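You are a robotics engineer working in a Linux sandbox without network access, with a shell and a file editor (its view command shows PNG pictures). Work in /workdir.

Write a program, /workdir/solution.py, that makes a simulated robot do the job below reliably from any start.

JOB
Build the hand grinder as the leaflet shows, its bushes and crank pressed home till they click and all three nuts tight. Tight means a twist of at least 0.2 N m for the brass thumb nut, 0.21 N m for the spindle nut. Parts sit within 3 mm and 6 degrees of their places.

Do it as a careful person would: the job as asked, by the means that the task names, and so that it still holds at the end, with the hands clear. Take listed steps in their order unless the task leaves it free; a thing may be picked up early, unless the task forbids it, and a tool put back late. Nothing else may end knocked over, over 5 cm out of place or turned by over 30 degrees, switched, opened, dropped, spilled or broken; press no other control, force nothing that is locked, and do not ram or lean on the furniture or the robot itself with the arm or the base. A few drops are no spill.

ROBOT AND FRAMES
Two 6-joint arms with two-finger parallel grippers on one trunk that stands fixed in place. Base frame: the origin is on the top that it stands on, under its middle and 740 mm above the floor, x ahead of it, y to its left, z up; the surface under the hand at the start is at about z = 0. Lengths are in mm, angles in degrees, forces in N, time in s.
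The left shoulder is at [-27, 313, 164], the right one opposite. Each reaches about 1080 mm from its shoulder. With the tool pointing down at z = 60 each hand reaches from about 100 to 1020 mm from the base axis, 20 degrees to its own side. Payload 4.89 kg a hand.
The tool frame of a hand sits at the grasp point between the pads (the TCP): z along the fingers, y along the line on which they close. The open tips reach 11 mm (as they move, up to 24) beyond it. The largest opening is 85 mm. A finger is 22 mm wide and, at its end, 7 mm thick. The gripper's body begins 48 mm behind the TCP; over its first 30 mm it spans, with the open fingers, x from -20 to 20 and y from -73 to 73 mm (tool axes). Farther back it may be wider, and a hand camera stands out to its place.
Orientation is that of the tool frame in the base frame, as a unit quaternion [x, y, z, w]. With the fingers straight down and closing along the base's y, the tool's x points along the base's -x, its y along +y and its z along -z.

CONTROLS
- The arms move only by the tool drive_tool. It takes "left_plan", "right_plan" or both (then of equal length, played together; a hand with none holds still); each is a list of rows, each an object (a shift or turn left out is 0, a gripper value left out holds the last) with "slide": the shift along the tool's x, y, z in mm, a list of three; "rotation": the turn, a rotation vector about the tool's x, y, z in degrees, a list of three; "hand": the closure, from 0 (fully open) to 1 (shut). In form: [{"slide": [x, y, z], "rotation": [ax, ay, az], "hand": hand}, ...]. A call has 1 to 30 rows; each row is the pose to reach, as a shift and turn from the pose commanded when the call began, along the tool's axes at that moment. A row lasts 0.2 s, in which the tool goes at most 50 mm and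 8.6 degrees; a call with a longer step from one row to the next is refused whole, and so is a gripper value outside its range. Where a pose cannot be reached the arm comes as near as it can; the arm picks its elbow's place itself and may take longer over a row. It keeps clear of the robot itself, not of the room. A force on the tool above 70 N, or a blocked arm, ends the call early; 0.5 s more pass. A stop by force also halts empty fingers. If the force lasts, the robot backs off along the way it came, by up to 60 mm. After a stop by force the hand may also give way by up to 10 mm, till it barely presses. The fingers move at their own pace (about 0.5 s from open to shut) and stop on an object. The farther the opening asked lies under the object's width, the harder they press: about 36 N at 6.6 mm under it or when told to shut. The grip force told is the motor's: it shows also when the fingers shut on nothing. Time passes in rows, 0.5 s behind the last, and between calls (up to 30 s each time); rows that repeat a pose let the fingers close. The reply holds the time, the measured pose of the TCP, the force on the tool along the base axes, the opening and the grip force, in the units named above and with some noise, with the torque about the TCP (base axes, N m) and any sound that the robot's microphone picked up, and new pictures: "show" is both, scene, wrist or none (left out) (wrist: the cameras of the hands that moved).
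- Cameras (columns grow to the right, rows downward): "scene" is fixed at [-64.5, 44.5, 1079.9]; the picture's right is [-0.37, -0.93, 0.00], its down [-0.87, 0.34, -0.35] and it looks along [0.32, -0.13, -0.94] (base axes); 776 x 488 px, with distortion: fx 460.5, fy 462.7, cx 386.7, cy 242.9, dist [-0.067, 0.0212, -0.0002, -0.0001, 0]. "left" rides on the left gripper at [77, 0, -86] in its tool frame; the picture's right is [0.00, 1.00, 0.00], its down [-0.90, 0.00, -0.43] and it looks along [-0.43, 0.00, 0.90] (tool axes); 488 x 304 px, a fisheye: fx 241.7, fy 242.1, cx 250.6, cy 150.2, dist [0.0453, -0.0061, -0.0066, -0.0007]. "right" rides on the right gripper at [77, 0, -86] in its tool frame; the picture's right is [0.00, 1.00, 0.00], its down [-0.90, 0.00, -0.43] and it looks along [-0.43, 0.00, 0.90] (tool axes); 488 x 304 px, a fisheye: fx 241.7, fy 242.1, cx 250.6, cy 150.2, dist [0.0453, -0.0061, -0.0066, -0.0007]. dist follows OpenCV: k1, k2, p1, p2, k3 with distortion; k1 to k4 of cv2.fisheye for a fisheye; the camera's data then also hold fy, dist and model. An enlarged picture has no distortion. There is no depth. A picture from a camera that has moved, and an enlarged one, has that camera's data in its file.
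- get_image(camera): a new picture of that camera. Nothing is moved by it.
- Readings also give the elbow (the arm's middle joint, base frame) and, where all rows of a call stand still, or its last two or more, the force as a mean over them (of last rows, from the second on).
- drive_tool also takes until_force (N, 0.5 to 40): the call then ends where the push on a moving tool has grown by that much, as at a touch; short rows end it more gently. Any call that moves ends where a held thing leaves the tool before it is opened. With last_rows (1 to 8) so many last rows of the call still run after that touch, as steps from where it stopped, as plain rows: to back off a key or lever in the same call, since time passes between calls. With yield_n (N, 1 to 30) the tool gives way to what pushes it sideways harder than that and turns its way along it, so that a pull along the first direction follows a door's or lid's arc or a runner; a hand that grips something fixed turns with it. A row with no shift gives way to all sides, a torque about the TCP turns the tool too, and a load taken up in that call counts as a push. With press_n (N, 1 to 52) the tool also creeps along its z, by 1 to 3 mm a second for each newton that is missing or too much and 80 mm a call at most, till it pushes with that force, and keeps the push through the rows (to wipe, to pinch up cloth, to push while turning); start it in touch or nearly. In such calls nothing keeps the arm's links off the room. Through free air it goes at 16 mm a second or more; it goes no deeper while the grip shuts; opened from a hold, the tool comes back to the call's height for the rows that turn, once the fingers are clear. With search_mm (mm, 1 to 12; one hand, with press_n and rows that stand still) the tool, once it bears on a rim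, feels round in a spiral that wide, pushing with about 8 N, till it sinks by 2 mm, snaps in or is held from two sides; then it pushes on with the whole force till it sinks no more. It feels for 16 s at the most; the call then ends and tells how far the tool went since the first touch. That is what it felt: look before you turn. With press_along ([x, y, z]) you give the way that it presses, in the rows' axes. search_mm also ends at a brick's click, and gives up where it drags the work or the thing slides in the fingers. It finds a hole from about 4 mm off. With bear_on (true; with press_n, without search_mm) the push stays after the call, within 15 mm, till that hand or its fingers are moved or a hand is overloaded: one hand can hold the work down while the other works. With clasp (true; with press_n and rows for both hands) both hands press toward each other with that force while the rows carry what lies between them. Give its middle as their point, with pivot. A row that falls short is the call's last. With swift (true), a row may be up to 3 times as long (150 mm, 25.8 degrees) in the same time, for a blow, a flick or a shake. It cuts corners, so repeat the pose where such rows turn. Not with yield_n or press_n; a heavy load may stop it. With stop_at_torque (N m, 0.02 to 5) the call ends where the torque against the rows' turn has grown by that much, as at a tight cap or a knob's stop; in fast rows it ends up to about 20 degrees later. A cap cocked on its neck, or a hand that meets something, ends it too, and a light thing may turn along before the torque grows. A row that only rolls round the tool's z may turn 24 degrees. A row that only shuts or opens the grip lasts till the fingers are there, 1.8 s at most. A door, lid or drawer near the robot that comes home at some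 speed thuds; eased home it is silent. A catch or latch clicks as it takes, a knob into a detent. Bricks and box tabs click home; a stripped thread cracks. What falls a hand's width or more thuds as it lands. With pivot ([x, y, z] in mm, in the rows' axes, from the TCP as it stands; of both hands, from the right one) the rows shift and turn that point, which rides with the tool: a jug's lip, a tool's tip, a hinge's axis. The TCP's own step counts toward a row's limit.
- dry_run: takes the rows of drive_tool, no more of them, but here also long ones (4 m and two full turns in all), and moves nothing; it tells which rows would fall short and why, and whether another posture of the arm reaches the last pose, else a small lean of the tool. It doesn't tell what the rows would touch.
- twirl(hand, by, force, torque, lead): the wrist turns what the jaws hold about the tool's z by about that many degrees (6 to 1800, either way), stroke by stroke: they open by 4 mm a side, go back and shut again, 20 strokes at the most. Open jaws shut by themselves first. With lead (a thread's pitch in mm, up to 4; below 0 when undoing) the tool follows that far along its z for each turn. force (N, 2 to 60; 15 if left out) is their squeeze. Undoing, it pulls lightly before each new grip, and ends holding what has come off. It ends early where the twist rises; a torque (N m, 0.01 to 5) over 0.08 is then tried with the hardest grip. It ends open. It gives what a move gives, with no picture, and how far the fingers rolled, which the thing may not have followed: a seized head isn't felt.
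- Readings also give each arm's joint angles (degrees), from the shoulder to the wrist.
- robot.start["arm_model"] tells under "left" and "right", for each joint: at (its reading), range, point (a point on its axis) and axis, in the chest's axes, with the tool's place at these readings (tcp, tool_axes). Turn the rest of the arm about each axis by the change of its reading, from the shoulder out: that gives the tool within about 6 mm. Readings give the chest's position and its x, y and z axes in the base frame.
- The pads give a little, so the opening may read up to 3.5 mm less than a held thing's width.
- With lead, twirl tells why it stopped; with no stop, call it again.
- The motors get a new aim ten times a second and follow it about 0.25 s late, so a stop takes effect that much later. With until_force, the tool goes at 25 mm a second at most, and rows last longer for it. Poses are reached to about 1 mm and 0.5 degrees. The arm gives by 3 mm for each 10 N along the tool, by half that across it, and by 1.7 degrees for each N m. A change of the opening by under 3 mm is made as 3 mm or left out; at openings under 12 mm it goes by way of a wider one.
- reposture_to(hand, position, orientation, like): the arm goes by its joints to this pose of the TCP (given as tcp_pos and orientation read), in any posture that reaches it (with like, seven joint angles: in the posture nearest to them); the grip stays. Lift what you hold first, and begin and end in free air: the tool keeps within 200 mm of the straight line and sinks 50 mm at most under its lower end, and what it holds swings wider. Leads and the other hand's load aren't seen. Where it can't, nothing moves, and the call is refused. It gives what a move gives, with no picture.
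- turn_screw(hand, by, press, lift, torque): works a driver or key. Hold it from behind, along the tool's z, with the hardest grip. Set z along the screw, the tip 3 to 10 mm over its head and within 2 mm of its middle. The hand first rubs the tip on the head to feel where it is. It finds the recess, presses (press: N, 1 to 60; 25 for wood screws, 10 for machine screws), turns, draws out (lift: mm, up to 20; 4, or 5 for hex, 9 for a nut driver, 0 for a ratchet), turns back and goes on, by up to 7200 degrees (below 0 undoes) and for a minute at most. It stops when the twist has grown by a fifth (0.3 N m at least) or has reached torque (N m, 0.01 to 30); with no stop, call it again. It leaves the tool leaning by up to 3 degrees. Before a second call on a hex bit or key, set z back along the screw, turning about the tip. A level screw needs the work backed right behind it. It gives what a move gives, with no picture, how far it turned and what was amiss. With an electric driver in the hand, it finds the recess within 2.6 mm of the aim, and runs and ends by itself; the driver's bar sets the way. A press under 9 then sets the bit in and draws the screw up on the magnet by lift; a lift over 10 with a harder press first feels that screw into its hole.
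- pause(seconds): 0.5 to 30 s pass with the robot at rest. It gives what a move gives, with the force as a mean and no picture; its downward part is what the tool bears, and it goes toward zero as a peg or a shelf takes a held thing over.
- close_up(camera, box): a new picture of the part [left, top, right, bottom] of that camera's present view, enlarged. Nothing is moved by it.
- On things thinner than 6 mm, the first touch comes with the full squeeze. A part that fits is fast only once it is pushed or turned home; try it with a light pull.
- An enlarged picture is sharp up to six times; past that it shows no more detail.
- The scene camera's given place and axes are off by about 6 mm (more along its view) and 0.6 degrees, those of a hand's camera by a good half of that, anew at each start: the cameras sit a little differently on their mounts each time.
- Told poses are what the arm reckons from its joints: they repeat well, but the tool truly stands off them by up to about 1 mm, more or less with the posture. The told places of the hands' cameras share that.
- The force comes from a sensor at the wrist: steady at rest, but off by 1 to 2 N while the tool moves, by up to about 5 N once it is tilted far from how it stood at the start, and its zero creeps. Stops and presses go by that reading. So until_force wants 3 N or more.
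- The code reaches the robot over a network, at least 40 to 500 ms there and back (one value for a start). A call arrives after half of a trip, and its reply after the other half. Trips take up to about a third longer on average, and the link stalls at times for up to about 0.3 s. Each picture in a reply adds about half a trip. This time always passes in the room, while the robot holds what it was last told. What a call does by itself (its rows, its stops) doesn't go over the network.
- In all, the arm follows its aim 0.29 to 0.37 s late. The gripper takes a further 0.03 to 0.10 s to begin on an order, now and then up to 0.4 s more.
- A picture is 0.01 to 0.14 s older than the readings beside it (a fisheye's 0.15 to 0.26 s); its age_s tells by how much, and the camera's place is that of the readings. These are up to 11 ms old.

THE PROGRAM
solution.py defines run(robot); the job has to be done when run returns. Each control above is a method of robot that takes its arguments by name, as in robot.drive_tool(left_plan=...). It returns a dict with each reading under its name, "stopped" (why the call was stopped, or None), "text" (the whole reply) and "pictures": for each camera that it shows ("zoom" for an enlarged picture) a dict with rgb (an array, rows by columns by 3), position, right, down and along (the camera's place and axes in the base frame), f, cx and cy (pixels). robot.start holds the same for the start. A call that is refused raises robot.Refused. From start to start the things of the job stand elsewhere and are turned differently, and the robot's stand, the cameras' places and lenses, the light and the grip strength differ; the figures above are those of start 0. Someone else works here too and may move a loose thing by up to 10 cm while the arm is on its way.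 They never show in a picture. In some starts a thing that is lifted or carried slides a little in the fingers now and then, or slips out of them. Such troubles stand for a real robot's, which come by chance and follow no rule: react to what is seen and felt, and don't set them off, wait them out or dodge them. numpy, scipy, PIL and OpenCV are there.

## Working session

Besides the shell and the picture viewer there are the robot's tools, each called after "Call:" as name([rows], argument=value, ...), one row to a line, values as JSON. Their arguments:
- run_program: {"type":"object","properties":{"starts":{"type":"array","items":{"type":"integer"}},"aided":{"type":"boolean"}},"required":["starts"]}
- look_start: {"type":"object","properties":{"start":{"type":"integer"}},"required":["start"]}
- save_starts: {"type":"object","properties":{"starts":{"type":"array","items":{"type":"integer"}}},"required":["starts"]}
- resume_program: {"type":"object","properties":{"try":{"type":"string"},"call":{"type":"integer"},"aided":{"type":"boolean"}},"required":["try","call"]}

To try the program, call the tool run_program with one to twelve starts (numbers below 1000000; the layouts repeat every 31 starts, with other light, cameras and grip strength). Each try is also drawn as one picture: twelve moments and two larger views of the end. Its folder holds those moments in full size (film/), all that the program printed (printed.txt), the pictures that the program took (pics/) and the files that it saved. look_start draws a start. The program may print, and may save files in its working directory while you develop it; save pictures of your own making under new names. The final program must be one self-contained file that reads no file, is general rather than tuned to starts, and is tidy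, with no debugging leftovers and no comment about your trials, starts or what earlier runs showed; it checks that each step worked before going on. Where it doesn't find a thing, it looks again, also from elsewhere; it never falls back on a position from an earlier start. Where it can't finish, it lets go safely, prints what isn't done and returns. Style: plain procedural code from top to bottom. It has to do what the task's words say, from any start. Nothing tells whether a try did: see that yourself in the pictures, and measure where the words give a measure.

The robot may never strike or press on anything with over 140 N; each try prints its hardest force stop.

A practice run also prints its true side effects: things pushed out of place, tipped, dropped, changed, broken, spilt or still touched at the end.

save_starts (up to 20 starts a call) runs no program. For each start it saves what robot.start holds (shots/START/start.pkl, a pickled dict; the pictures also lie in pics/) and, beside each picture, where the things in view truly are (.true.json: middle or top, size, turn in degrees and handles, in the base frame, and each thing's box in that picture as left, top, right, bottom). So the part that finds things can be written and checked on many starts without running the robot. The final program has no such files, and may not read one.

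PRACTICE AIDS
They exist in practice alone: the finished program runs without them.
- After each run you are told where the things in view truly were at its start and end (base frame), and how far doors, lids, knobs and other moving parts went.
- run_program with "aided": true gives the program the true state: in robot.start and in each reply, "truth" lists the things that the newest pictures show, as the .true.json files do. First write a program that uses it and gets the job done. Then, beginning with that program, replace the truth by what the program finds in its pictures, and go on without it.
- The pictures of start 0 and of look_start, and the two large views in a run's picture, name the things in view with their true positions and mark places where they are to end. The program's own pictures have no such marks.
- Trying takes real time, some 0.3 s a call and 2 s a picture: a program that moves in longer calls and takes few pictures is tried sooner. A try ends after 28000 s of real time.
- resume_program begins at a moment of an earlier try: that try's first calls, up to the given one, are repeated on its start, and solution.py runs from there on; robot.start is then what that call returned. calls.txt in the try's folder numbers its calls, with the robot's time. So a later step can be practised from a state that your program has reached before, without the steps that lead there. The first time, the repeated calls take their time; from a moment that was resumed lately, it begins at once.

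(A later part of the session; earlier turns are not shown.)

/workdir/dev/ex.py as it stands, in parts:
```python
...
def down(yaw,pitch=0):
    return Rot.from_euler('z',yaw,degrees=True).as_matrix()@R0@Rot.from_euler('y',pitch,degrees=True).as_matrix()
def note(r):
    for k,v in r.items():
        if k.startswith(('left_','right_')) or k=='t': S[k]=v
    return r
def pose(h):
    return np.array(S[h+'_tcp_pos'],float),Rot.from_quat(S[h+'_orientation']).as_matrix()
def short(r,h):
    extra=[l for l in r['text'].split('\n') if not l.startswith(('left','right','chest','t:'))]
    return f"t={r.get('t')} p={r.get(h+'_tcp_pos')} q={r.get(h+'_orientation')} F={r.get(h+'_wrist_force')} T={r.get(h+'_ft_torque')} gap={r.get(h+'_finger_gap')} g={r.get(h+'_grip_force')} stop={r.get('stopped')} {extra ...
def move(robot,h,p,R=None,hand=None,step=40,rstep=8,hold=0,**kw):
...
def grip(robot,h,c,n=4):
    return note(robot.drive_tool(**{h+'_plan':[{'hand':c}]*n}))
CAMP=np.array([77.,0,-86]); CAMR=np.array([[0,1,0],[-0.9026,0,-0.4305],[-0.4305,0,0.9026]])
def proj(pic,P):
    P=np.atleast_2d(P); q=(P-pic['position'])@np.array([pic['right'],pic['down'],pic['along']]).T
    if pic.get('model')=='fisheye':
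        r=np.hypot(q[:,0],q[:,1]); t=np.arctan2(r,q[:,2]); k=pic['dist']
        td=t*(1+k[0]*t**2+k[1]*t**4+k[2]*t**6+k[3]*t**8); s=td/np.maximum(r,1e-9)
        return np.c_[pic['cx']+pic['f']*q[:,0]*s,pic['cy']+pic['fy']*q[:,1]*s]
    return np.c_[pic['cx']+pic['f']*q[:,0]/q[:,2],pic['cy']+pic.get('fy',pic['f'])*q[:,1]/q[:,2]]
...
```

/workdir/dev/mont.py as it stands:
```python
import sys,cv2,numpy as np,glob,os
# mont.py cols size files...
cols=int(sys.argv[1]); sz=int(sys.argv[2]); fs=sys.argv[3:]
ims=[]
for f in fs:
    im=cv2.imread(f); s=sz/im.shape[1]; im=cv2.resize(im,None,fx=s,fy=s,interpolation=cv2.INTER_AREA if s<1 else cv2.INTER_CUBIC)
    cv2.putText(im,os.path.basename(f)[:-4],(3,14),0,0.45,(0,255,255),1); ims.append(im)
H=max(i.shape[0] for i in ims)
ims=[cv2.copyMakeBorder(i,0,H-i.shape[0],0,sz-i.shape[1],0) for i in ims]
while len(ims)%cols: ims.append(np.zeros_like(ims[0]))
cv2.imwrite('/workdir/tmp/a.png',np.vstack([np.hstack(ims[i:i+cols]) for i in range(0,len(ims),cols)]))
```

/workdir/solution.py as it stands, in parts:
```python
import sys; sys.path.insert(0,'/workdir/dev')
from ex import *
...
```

Call:
run_program(starts=[4])

```text
start 4: the program ran to its end; ended at 58 s after 46 calls; force stops 0; side effects: none; picture: runs/006_start4/film.png
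truly, at the start (base frame, mm): grinder bed middle [205.0, -48.0, 49.0], turned 78.0 degrees; drive gear middle [163.0, 214.0, 46.0], turned 107.0 degrees; double gear middle [521.0, 187.0, 34.0], turned 11.0 degrees; pinion spindle middle [323.0, -90.0, 56.0], turned 98.0 degrees; spacer pillar middle [439.0, -375.0, 50.0], turned -90.0 degrees; spacer pillar middle [439.0, -430.0, 50.0], turned -90.0 degrees; bridge bar middle [460.0, -196.0, 5.0], turned 93.0 degrees; steel flange middle [356.0, -318.0, 4.0], turned -113.0 degrees; small grindstone middle [273.0, -560.0, 8.0], turned 142.0 degrees; steel flange middle [258.0, -240.0, 4.0], turned -29.0 degrees; tool rest middle [529.0, -535.0, 42.0], turned 176.0 degrees; bronze bush middle [316.0, 10.0, 11.0], turned 53.0 degrees; bronze bush middle [317.0, 161.0, 11.0], turned 6.0 degrees; bronze bush middle [174.0, 125.0, 11.0], turned -136.0 degrees; brass thumb nut middle [109.0, -274.0, 7.0], turned 71.0 degrees; brass thumb nut middle [589.0, -466.0, 7.0], turned 149.0 degrees
truly, at the end (base frame, mm): grinder bed middle [205.0, -48.0, 49.0], turned 78.0 degrees; drive gear middle [163.0, 214.0, 46.0], turned 107.0 degrees; double gear middle [521.0, 187.0, 34.0], turned 11.0 degrees; pinion spindle middle [323.0, -90.0, 56.0], turned 98.0 degrees; spacer pillar middle [439.0, -375.0, 50.0], turned -90.0 degrees; spacer pillar middle [439.0, -430.0, 50.0], turned -90.0 degrees; bridge bar middle [460.0, -196.0, 5.0], turned 93.0 degrees; steel flange middle [356.0, -318.0, 4.0], turned -113.0 degrees; small grindstone middle [273.0, -560.0, 8.0], turned 142.0 degrees; steel flange middle [258.0, -240.0, 4.0], turned -29.0 degrees; tool rest middle [529.0, -535.0, 42.0], turned 176.0 degrees; bronze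 bush middle [316.0, 10.0, 11.0], turned 53.0 degrees; bronze bush middle [317.0, 161.0, 11.0], turned 6.0 degrees; bronze bush middle [174.0, 125.0, 11.0], turned -136.0 degrees; brass thumb nut middle [109.0, -274.0, 7.0], turned 71.0 degrees; brass thumb nut middle [589.0, -466.0, 7.0], turned 149.0 degrees
dg t=5.9 p=[553.5, 186.7, 184.2] q=[0.0, 0.976, 0.0, -0.22] F=[-0.2, 0.6, -0.2] T=[-0.06, -0.02, 0.04] gap=85.1 g=0.2 stop=None [] [553. 187. 183.]
4.73 times; it has an f, cx and cy of its own (488, 488, 3)
dg t=10.1 p=[448.6, 228.7, 161.9] q=[0.256, 0.951, -0.045, 0.167] F=[0.4, 0.5, -0.3] T=[-0.05, 0.04, -0.03] gap=85.1 g=0.0 stop=None [] [449. 229. 162.]
4.73 times; it has an f, cx and cy of its own (488, 488, 3)
dg t=13.8 p=[424.6, 301.1, 121.2] q=[0.39, 0.838, -0.163, 0.346] F=[0.2, -0.1, 1.9] T=[0.13, 0.18, -0.01] gap=85.1 g=0.0 stop=None [] [425. 301. 121.]
5.12 times; it has an f, cx and cy of its own (488, 488, 3)
bush t=18.8 p=[340.2, 138.0, 149.8] q=[0.372, 0.902, 0.083, -0.204] F=[0.1, 1.2, -0.8] T=[-0.08, 0.04, 0.06] gap=85.1 g=0.0 stop=None [] [340. 138. 150.]
5.86 times; it has an f, cx and cy of its own (488, 488, 3)
bush t=24.9 p=[418.1, 281.7, 101.1] q=[0.836, 0.391, -0.349, 0.16] F=[-1.7, 0.4, 1.6] T=[0.08, -0.24, 0.19] gap=85.1 g=0.0 stop=None [] [419. 282. 101.]
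5.86 times; it has an f, cx and cy of its own (488, 488, 3)
drive t=30.5 p=[174.5, 183.1, 195.8] q=[0.561, 0.799, 0.124, -0.181] F=[0.1, 1.5, -0.5] T=[-0.16, 0.02, 0.03] gap=85.1 g=0.1 stop=None [] [174. 183. 195.]
3.83 times; it has an f, cx and cy of its own (488, 488, 3)
drive t=36.4 p=[308.3, 239.1, 133.5] q=[0.92, 0.081, -0.381, 0.032] F=[-1.3, 1.5, 0.0] T=[-0.13, -0.13, 0.17] gap=85.1 g=0.0 stop=None [] [309. 240. 133.]
4.14 times; it has an f, cx and cy of its own (488, 488, 3)
pin t=42.6 p=[339.0, -118.0, 206.1] q=[0.488, 0.845, 0.108, -0.191] F=[0.0, 2.0, -0.4] T=[-0.22, 0.02, 0.07] gap=85.1 g=0.1 stop=None [] [ 339. -118.  205.]
3.18 times; it has an f, cx and cy of its own (488, 488, 3)
pin t=47.3 p=[288.7, 36.0, 136.7] q=[0.563, 0.734, -0.232, 0.302] F=[-0.6, 0.2, 1.9] T=[0.15, 0.04, 0.07] gap=85.1 g=0.1 stop=None [] [289.  35. 136.]
3.18 times; it has an f, cx and cy of its own (488, 488, 3)
bed t=52.4 p=[199.3, -80.0, 188.3] q=[0.747, 0.626, 0.17, -0.143] F=[0.5, 1.2, 0.5] T=[-0.2, 0.07, 0.02] gap=85.1 g=0.1 stop=None [] [199. -80. 189.]
1.66 times; it has an f, cx and cy of its own (488, 488, 3)
bed t=57.8 p=[350.7, -22.1, 127.8] q=[0.92, 0.083, -0.381, 0.034] F=[-1.6, 0.7, 0.3] T=[-0.06, -0.18, 0.12] gap=85.1 g=0.2 stop=None [] [351. -22. 127.]
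1.75 times; it has an f, cx and cy of its own (488, 488, 3)
```

```bash
cd /workdir; python3 dev/mont.py 4 488 runs/006_start4/pics/*zoom.png $(ls runs/006_start4/pics/*scene.png | tail -1); ls runs/006_start4/pics/
```

```text
000_left.json
000_left.png
000_right.json
000_right.png
000_scene.json
000_scene.png
006_zoom.json
006_zoom.png
010_zoom.json
010_zoom.png
015_zoom.json
015_zoom.png
020_zoom.json
020_zoom.png
025_zoom.json
025_zoom.png
030_zoom.json
030_zoom.png
035_zoom.json
035_zoom.png
040_zoom.json
040_zoom.png
045_zoom.json
045_zoom.png
050_zoom.json
050_zoom.png
055_zoom.json
055_zoom.png
056_scene.json
056_scene.png
```

View /workdir/tmp/a.png

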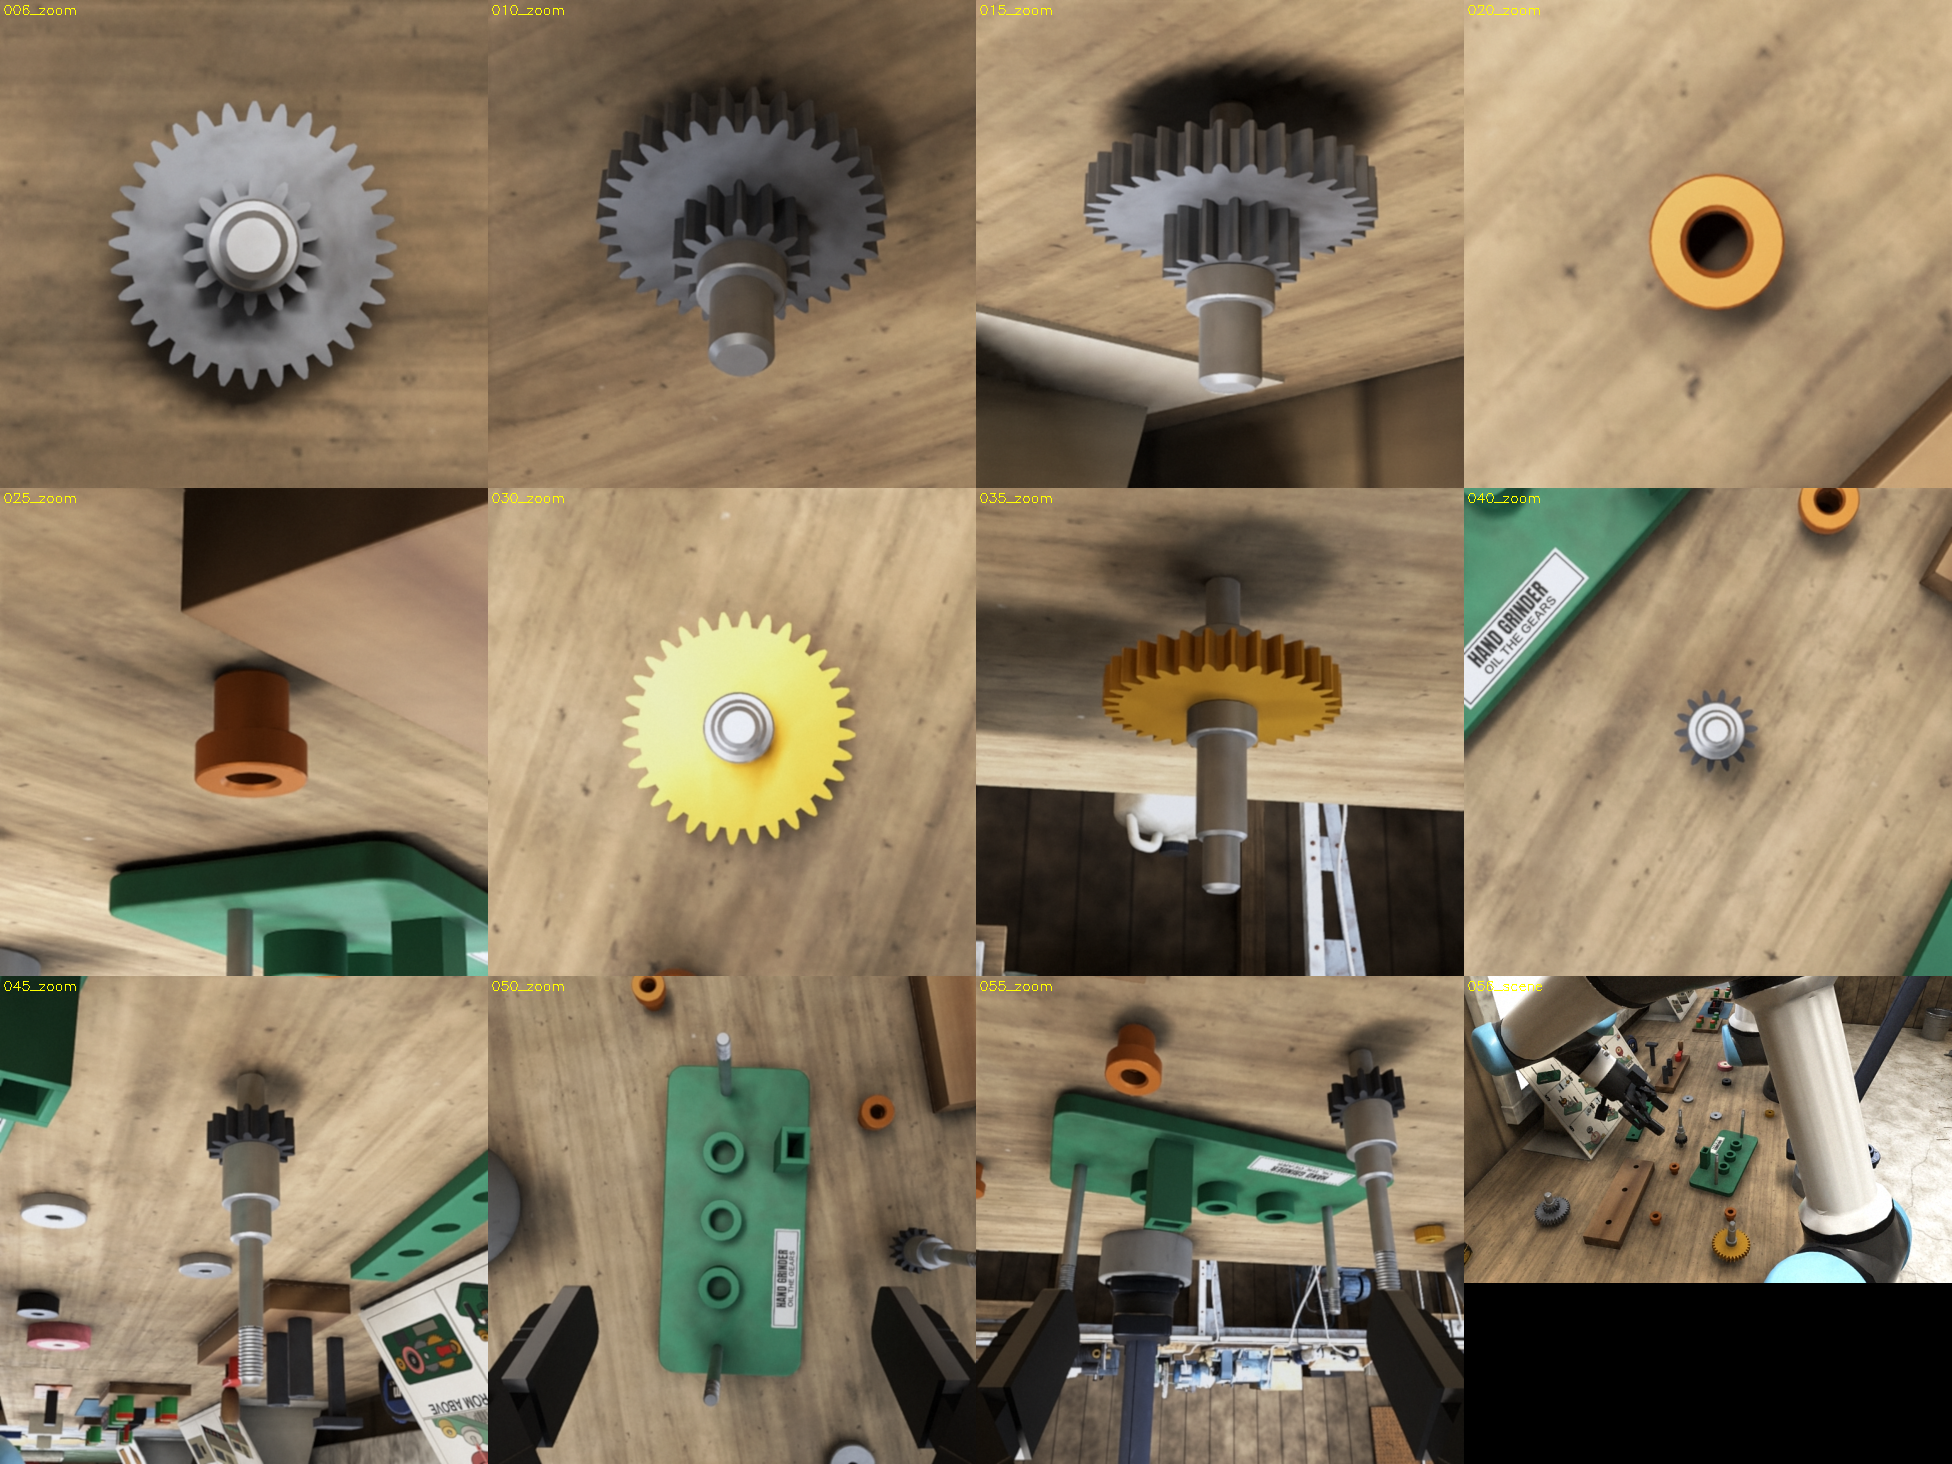

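```bash
cd /workdir; cat > dev/pic.py <<'E'
import sys,json,numpy as np,cv2
sys.path.insert(0,'/workdir/dev')
from ex import proj
def load(f):
    f=f.replace('.png','')
    d=json.load(open(f+'.json'))
    d={k:(np.array(v) if isinstance(v,list) else v) for k,v in d.items()}
    d['rgb']=cv2.imread(f+'.png')[:,:,::-1].copy()
    return d
def unwarp(pic,o,u,v,ur,vr,s,grid=5,gamma=0.7):
    U,V=np.meshgrid(np.arange(ur[0],ur[1],1/s),np.arange(vr[1],vr[0],-1/s))
    P=np.array(o)+U[...,None]*np.array(u)+V[...,None]*np.array(v)
    q=proj(pic,P.reshape(-1,3)).reshape(*U.shape,2).astype(np.float32)
    im=cv2.remap(pic['rgb'][:,:,::-1],q[...,0],q[...,1],cv2.INTER_CUBIC)
    im=(255*(im/255.)**gamma).astype(np.uint8)
    ov=im.copy()
    for a in range(int(np.ceil(ur[0]/grid))*grid,int(ur[1]),grid):
        x=int(round((a-ur[0])*s)); cv2.line(ov,(x,0),(x,im.shape[0]),(255,255,0) if a%(2*grid)==0 else (255,0,0),1)
    for a in range(int(np.ceil(vr[0]/grid))*grid,int(vr[1]),grid):
        y=int(round((vr[1]-a)*s)); cv2.line(ov,(0,y),(im.shape[1],y),(255,255,0) if a%(2*grid)==0 else (255,0,0),1)
    im=cv2.addWeighted(im,.7,ov,.3,0)
    for a in range(int(np.ceil(ur[0]/grid/2))*grid*2,int(ur[1]),grid*2):
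        cv2.putText(im,str(a),(int((a-ur[0])*s)-8,12),0,.4,(0,0,255),1)
    for a in range(int(np.ceil(vr[0]/grid/2))*grid*2,int(vr[1]),grid*2):
        cv2.putText(im,str(a),(2,int((vr[1]-a)*s)+4),0,.4,(0,0,255),1)
    return im
def side(pic,c,ur,vr,s):
    d=np.array([c[0],c[1],0])-pic['position']; d[2]=0; d/=np.linalg.norm(d)
    return unwarp(pic,[c[0],c[1],0],[d[1],-d[0],0],[0,0,1],ur,vr,s)
E
python3 - <<'E'
import sys; sys.path.insert(0,'/workdir/dev')
from pic import *
d='/workdir/runs/006_start4/pics/'
a=side(load(d+'015_zoom'),(521,187),(-38,38),(-8,118),8)
b=side(load(d+'035_zoom'),(163,214),(-38,38),(-8,118),8)
c=side(load(d+'045_zoom'),(323,-90),(-22,22),(-8,118),8)
e=side(load(d+'025_zoom'),(317,161),(-20,20),(-8,118),8)
cv2.imwrite('/workdir/tmp/a.png',np.hstack([a,b,c,e]))
E
```

```text
(no output)
```

View /workdir/tmp/a.png

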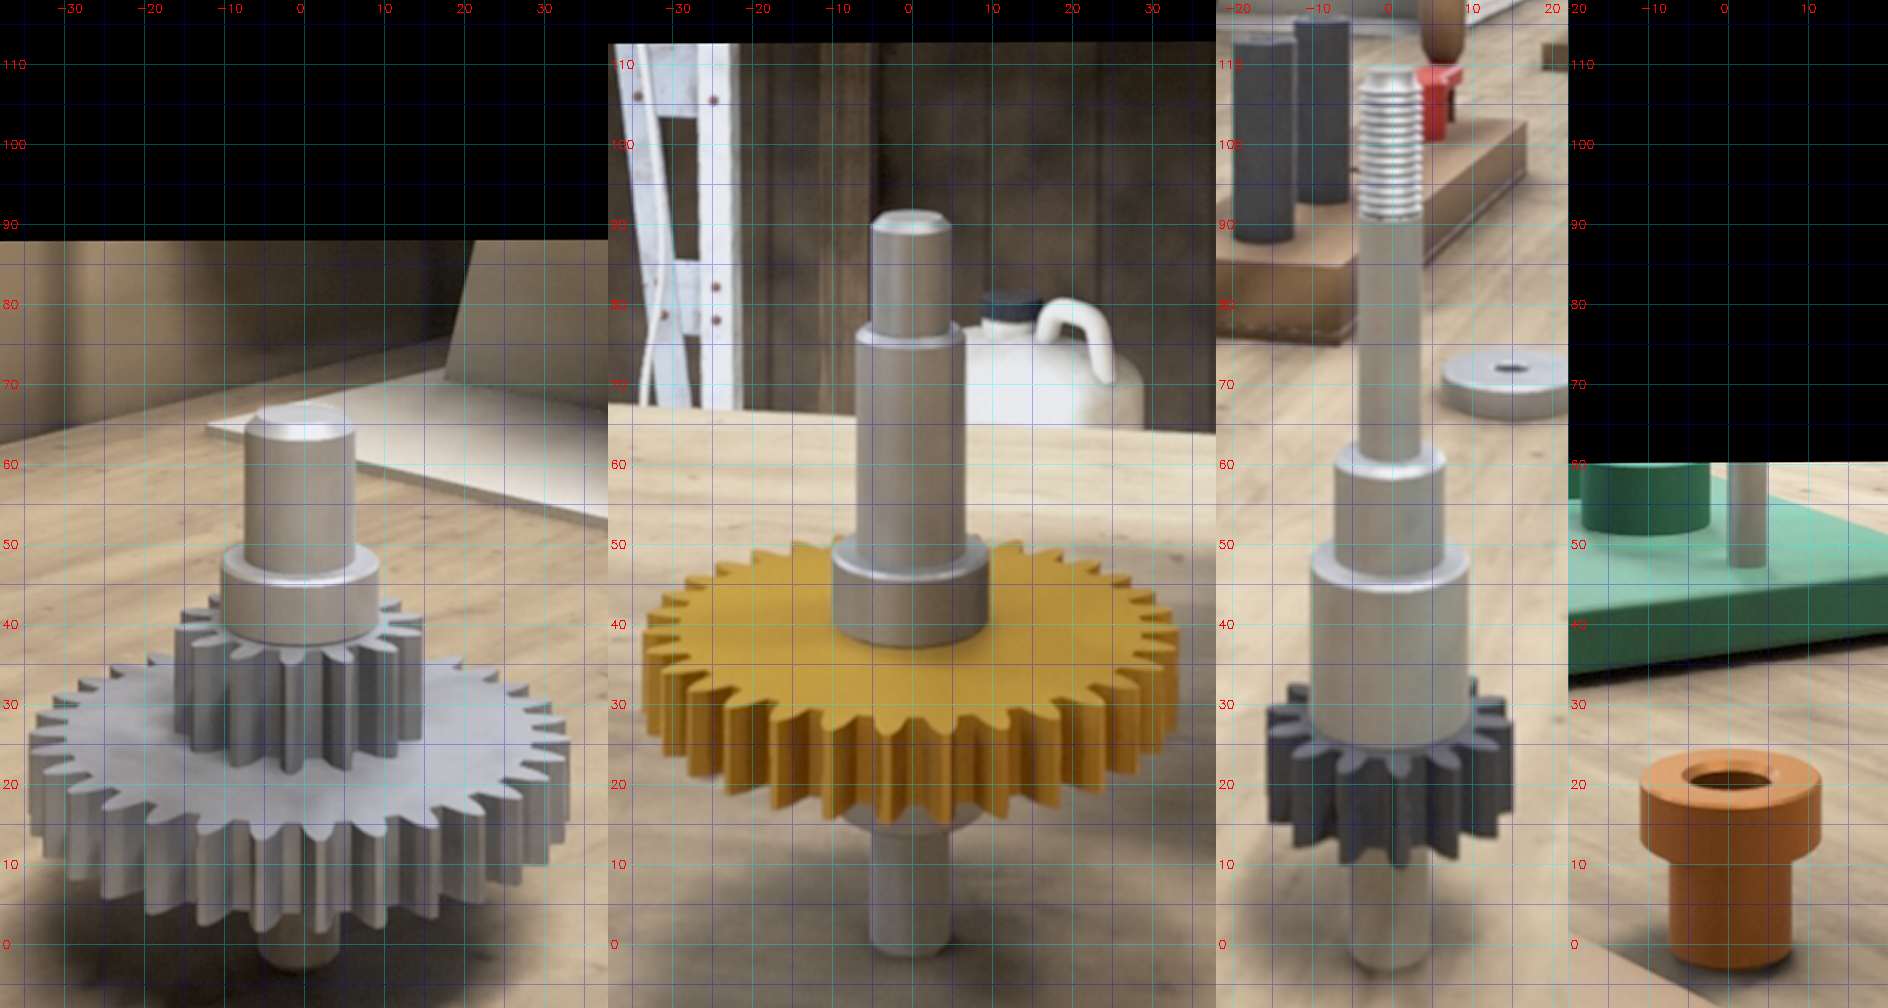

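```bash
cd /workdir; cat > solution.py <<'E'
import sys; sys.path.insert(0,'/workdir/dev')
from ex import *
def run(robot):
    note(robot.start)
    out=[]
    def shot(h,name,w,cx=250,cy=150):
        r=note(robot.close_up(camera=h,box=[cx-w,max(0,cy-w),cx+w,min(304,cy+w)]))
        p=r['pictures']['zoom']; p['name']=name; p['tcp']=pose(h); p['hand']=h; out.append(p)
        print(name,list(r.keys()),r['text'],p['f'],p['cx'],p['cy'],p['along'],p['rgb'].shape)
    def view(h,name,c,rad,pitch,yaw,dist,safe=200):
        R=down(yaw,pitch)
        along=R@CAMR[2]
        cam=np.array(c)-along*dist
        p=cam-R@CAMP
        cur=pose(h)[0]
        if cur[2]<safe-1: move(robot,h,[cur[0],cur[1],safe])
        move(robot,h,[p[0],p[1],max(p[2],safe)],R)
        r=move(robot,h,p,R,hold=2)
        w=max(41,min(150,242*rad/dist*1.1))
        shot(h,name,w)
    # start 3
    move(robot,'left',[400,500,350])
    h='right'
    move(robot,h,[400,-200,250])
    for yaw in (-90,-30,30,90,150,190):
        view(h,'bed',(287,-31,10),125,25.5,yaw,270,150)
    for yaw in (190,120,50,-20,-90):
        view(h,'bed',(287,-31,20),125,0,yaw,270,150)
    for yaw in (-20,70,160):
        view(h,'bedside',(287,-31,40),125,-35,yaw,290)
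    view(h,'sock',(332,10,40),25,25.5,70,230)
    view(h,'boss',(287,-31,24),70,25.5,70,250)
    view(h,'snut',(164,-92,10),25,25.5,90,250)
    view(h,'snut',(164,-92,10),25,-30,150,270)
    view(h,'bridge',(456,-70,10),115,25.5,0,260)
    view(h,'bridge',(452,-20,10),60,25.5,0,260)
    view(h,'bridge',(460,-120,10),60,25.5,0,260)
    view(h,'crank',(455,-415,50),45,25.5,0,260)
    view(h,'crank',(455,-415,50),45,-45,0,250)
    view(h,'rest',(420,-518,42),50,-45,12,270)
    view(h,'rest',(420,-518,42),50,-45,102,270)
    view(h,'rest',(420,-518,84),40,25.5,12,200)
    view(h,'pillar',(465,-260,50),50,-45,0,270)
    view(h,'stone',(340,-385,8),35,-45,60,290)
    view(h,'flange',(348,-210,4),25,-45,80,290)
    view(h,'nut',(275,-238,7),25,-45,120,290)
    # look at the left gripper from the right
    move(robot,h,[350,-300,350],down(90,0))
    move(robot,'left',[350,50,350],down(-90,0))
    R=down(90,-64.5); move(robot,h,np.array([350,-230,400])-R@CAMP,R,hold=2)
    shot(h,'grip_back',140); out[-1]['other']=pose('left')
    move(robot,'left',[350,50,350],down(0,0),hold=2)
    shot(h,'grip_side',140); out[-1]['other']=pose('left')
    move(robot,'left',[350,50,350],down(90,0),hold=2)
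    for c in (0,0.5,0.75,1):
        r=grip(robot,'left',c); print(short(r,'left'))
        shot(h,'grip_front',100); out[-1]['other']=pose('left'); out[-1]['gap']=r['left_finger_gap']
        shot('left','self',60,250,220); out[-1]['gap']=r['left_finger_gap']
    pickle.dump(out,open('out.pkl','wb'))
E
```

```text
(no output)
```

Call:
run_program(starts=[3], aided=true)

```text
start 3: the program ran to its end; ended at 145 s after 124 calls; force stops 0; side effects: none; picture: runs/007_start3/film.png
truly, at the start (base frame, mm): grinder bed middle [287.0, -31.0, 49.0], turned 70.0 degrees; drive gear middle [353.0, 362.0, 46.0], turned 75.0 degrees; double gear middle [90.0, 204.0, 34.0], turned 27.0 degrees; pinion spindle middle [208.0, 165.0, 56.0], turned 167.0 degrees; spacer pillar middle [465.0, -233.0, 50.0], turned -93.0 degrees; spacer pillar middle [462.0, -288.0, 50.0], turned -93.0 degrees; bridge bar middle [456.0, -70.0, 5.0], turned -86.0 degrees; steel flange middle [348.0, -210.0, 4.0], turned 46.0 degrees; small grindstone middle [340.0, -385.0, 8.0], turned -3.0 degrees; steel flange middle [247.0, -313.0, 4.0], turned 72.0 degrees; tool rest middle [420.0, -518.0, 42.0], turned -168.0 degrees; bronze bush middle [547.0, 224.0, 11.0], turned -51.0 degrees; bronze bush middle [187.0, 294.0, 11.0], turned 169.0 degrees; bronze bush middle [134.0, 46.0, 11.0], turned 98.0 degrees; brass thumb nut middle [92.0, -31.0, 7.0], turned -119.0 degrees; brass thumb nut middle [275.0, -238.0, 7.0], turned 67.0 degrees
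truly, at the end (base frame, mm): grinder bed middle [287.0, -31.0, 49.0], turned 70.0 degrees; drive gear middle [353.0, 362.0, 46.0], turned 75.0 degrees; double gear middle [90.0, 204.0, 34.0], turned 27.0 degrees; pinion spindle middle [208.0, 165.0, 56.0], turned 167.0 degrees; spacer pillar middle [465.0, -233.0, 50.0], turned -93.0 degrees; spacer pillar middle [462.0, -288.0, 50.0], turned -93.0 degrees; bridge bar middle [456.0, -70.0, 5.0], turned -86.0 degrees; steel flange middle [348.0, -210.0, 4.0], turned 46.0 degrees; small grindstone middle [340.0, -385.0, 8.0], turned -3.0 degrees; steel flange middle [247.0, -313.0, 4.0], turned 72.0 degrees; tool rest middle [420.0, -518.0, 42.0], turned -168.0 degrees; bronze bush middle [547.0, 224.0, 11.0], turned -51.0 degrees; bronze bush middle [187.0, 294.0, 11.0], turned 169.0 degrees; bronze bush middle [134.0, 46.0, 11.0], turned 98.0 degrees; brass thumb nut middle [92.0, -31.0, 7.0], turned -119.0 degrees; brass thumb nut middle [275.0, -238.0, 7.0], turned 67.0 degrees
', 'truth', 'pictures'] 1.39 times; it has an f, cx and cy of its own 335.6 245.2 244.2 [-0.0056  1.     -0.003 ] (488, 488, 3)
grip_side ['stopped', 'text', '1.39 times; it has an f, cx and cy of its own', 'truth', 'pictures'] 1.39 times; it has an f, cx and cy of its own 335.6 245.2 244.2 [-0.0056  1.     -0.003 ] (488, 488, 3)
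t=139.6 p=[350.1, 50.1, 350.5] q=[-0.706, 0.708, 0.001, 0.0] F=[0.4, 0.4, 0.5] T=[-0.06, 0.08, 0.01] gap=85.2 g=0.0 stop=None []
grip_front ['stopped', 'text', '2.19 times; it has an f, cx and cy of its own', 'truth', 'pictures'] 2.19 times; it has an f, cx and cy of its own 530.3 245.5 244.3 [-0.0056  1.     -0.003 ] (488, 488, 3)
self ['stopped', 'text', '3.62 times; it has an f, cx and cy of its own', 'truth', 'pictures'] 3.62 times; it has an f, cx and cy of its own 875.4 246.3 -35.7 [ 1.000e-04  4.324e-01 -9.017e-01] (488, 488, 3)
t=141.4 p=[350.1, 50.1, 350.5] q=[-0.706, 0.708, 0.001, 0.0] F=[0.3, 0.3, 0.2] T=[-0.04, 0.07, 0.01] gap=43.2 g=0.1 stop=None []
grip_front ['stopped', 'text', '2.19 times; it has an f, cx and cy of its own', 'truth', 'pictures'] 2.19 times; it has an f, cx and cy of its own 530.3 245.5 244.3 [-0.0056  1.     -0.003 ] (488, 488, 3)
self ['stopped', 'text', '3.62 times; it has an f, cx and cy of its own', 'truth', 'pictures'] 3.62 times; it has an f, cx and cy of its own 875.4 246.3 -35.7 [ 1.000e-04  4.324e-01 -9.017e-01] (488, 488, 3)
t=143.2 p=[350.1, 50.1, 350.4] q=[-0.706, 0.708, 0.001, 0.0] F=[0.4, 0.5, 0.3] T=[-0.05, 0.07, 0.01] gap=21.3 g=0.0 stop=None []
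grip_front ['stopped', 'text', '2.19 times; it has an f, cx and cy of its own', 'truth', 'pictures'] 2.19 times; it has an f, cx and cy of its own 530.3 245.5 244.3 [-0.0056  1.     -0.003 ] (488, 488, 3)
self ['stopped', 'text', '3.62 times; it has an f, cx and cy of its own', 'truth', 'pictures'] 3.62 times; it has an f, cx and cy of its own 875.4 246.3 -35.7 [ 1.000e-04  4.324e-01 -9.017e-01] (488, 488, 3)
t=145.0 p=[350.1, 50.1, 350.4] q=[-0.706, 0.708, 0.001, 0.0] F=[0.1, 0.4, 0.0] T=[-0.05, 0.02, 0.01] gap=0.0 g=29.0 stop=None []
grip_front ['stopped', 'text', '2.19 times; it has an f, cx and cy of its own', 'truth', 'pictures'] 2.19 times; it has an f, cx and cy of its own 530.3 245.5 244.3 [-0.0055  1.     -0.003 ] (488, 488, 3)
self ['stopped', 'text', '3.62 times; it has an f, cx and cy of its own', 'truth', 'pictures'] 3.62 times; it has an f, cx and cy of its own 875.4 246.3 -35.7 [ 1.000e-04  4.324e-01 -9.017e-01] (488, 488, 3)
```

```bash
cd /workdir; python3 - <<'E'
import pickle,cv2,numpy as np
o=pickle.load(open('runs/007_start3/out.pkl','rb'))
ims=[]
for i,p in enumerate(o):
    im=cv2.resize(p['rgb'][:,:,::-1],(325,325),interpolation=cv2.INTER_AREA); cv2.putText(im,f"{i} {p['name']}",(3,14),0,.5,(0,255,255),1); ims.append(im)
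while len(ims)%6: ims.append(ims[0]*0)
cv2.imwrite('tmp/a.png',np.vstack([np.hstack(ims[i:i+6]) for i in range(0,len(ims),6)]))
for p in o[:14]:
    t,R=p['tcp']; C=np.array([p['right'],p['down'],p['along']]).T
    from scipy.spatial.transform import Rotation as Rot
    print((R.T@(p['position']-t)).round(2),Rot.from_matrix(R.T@C).as_euler('ZYX',degrees=True).round(2),p['f'],p['cx'],p['cy'])
E
```

```text
[ 77.63  -0.83 -87.06] [ 89.9    0.13 -25.45] 404.3 245.2 244.2
[ 77.86   0.18 -86.83] [ 8.994e+01  2.000e-02 -2.556e+01] 404.3 245.2 244.2
[ 77.59   0.42 -87.06] [ 9.003e+01 -8.000e-02 -2.559e+01] 404.3 245.2 244.2
[ 76.81   0.65 -86.9 ] [ 89.95  -0.19 -25.49] 404.3 245.2 244.2
[ 7.652e+01 -4.000e-02 -8.734e+01] [ 89.87  -0.16 -25.34] 404.3 245.2 244.2
[ 76.93  -0.52 -87.25] [ 8.990e+01  3.000e-02 -2.537e+01] 404.3 245.2 244.2
[ 76.32  -0.39 -87.07] [ 8.999e+01  6.000e-02 -2.538e+01] 404.3 245.2 244.2
[ 76.24   0.34 -87.26] [ 9.002e+01 -2.000e-02 -2.534e+01] 404.3 245.2 244.2
[ 76.98   1.05 -87.27] [ 89.95  -0.18 -25.57] 404.3 245.2 244.2
[ 7.744e+01  6.000e-02 -8.710e+01] [ 89.92   0.09 -25.6 ] 404.3 245.2 244.2
[ 76.87  -0.71 -87.07] [ 89.85   0.14 -25.52] 404.3 245.2 244.2
[ 76.95   0.48 -87.5 ] [ 90.01   0.12 -25.63] 445.4 245.3 244.4
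[ 76.13   0.84 -86.84] [ 89.91  -0.   -25.52] 445.4 245.3 244.4
[ 7.588e+01 -8.000e-02 -8.657e+01] [ 89.98   0.   -25.39] 445.4 245.3 244.4
```

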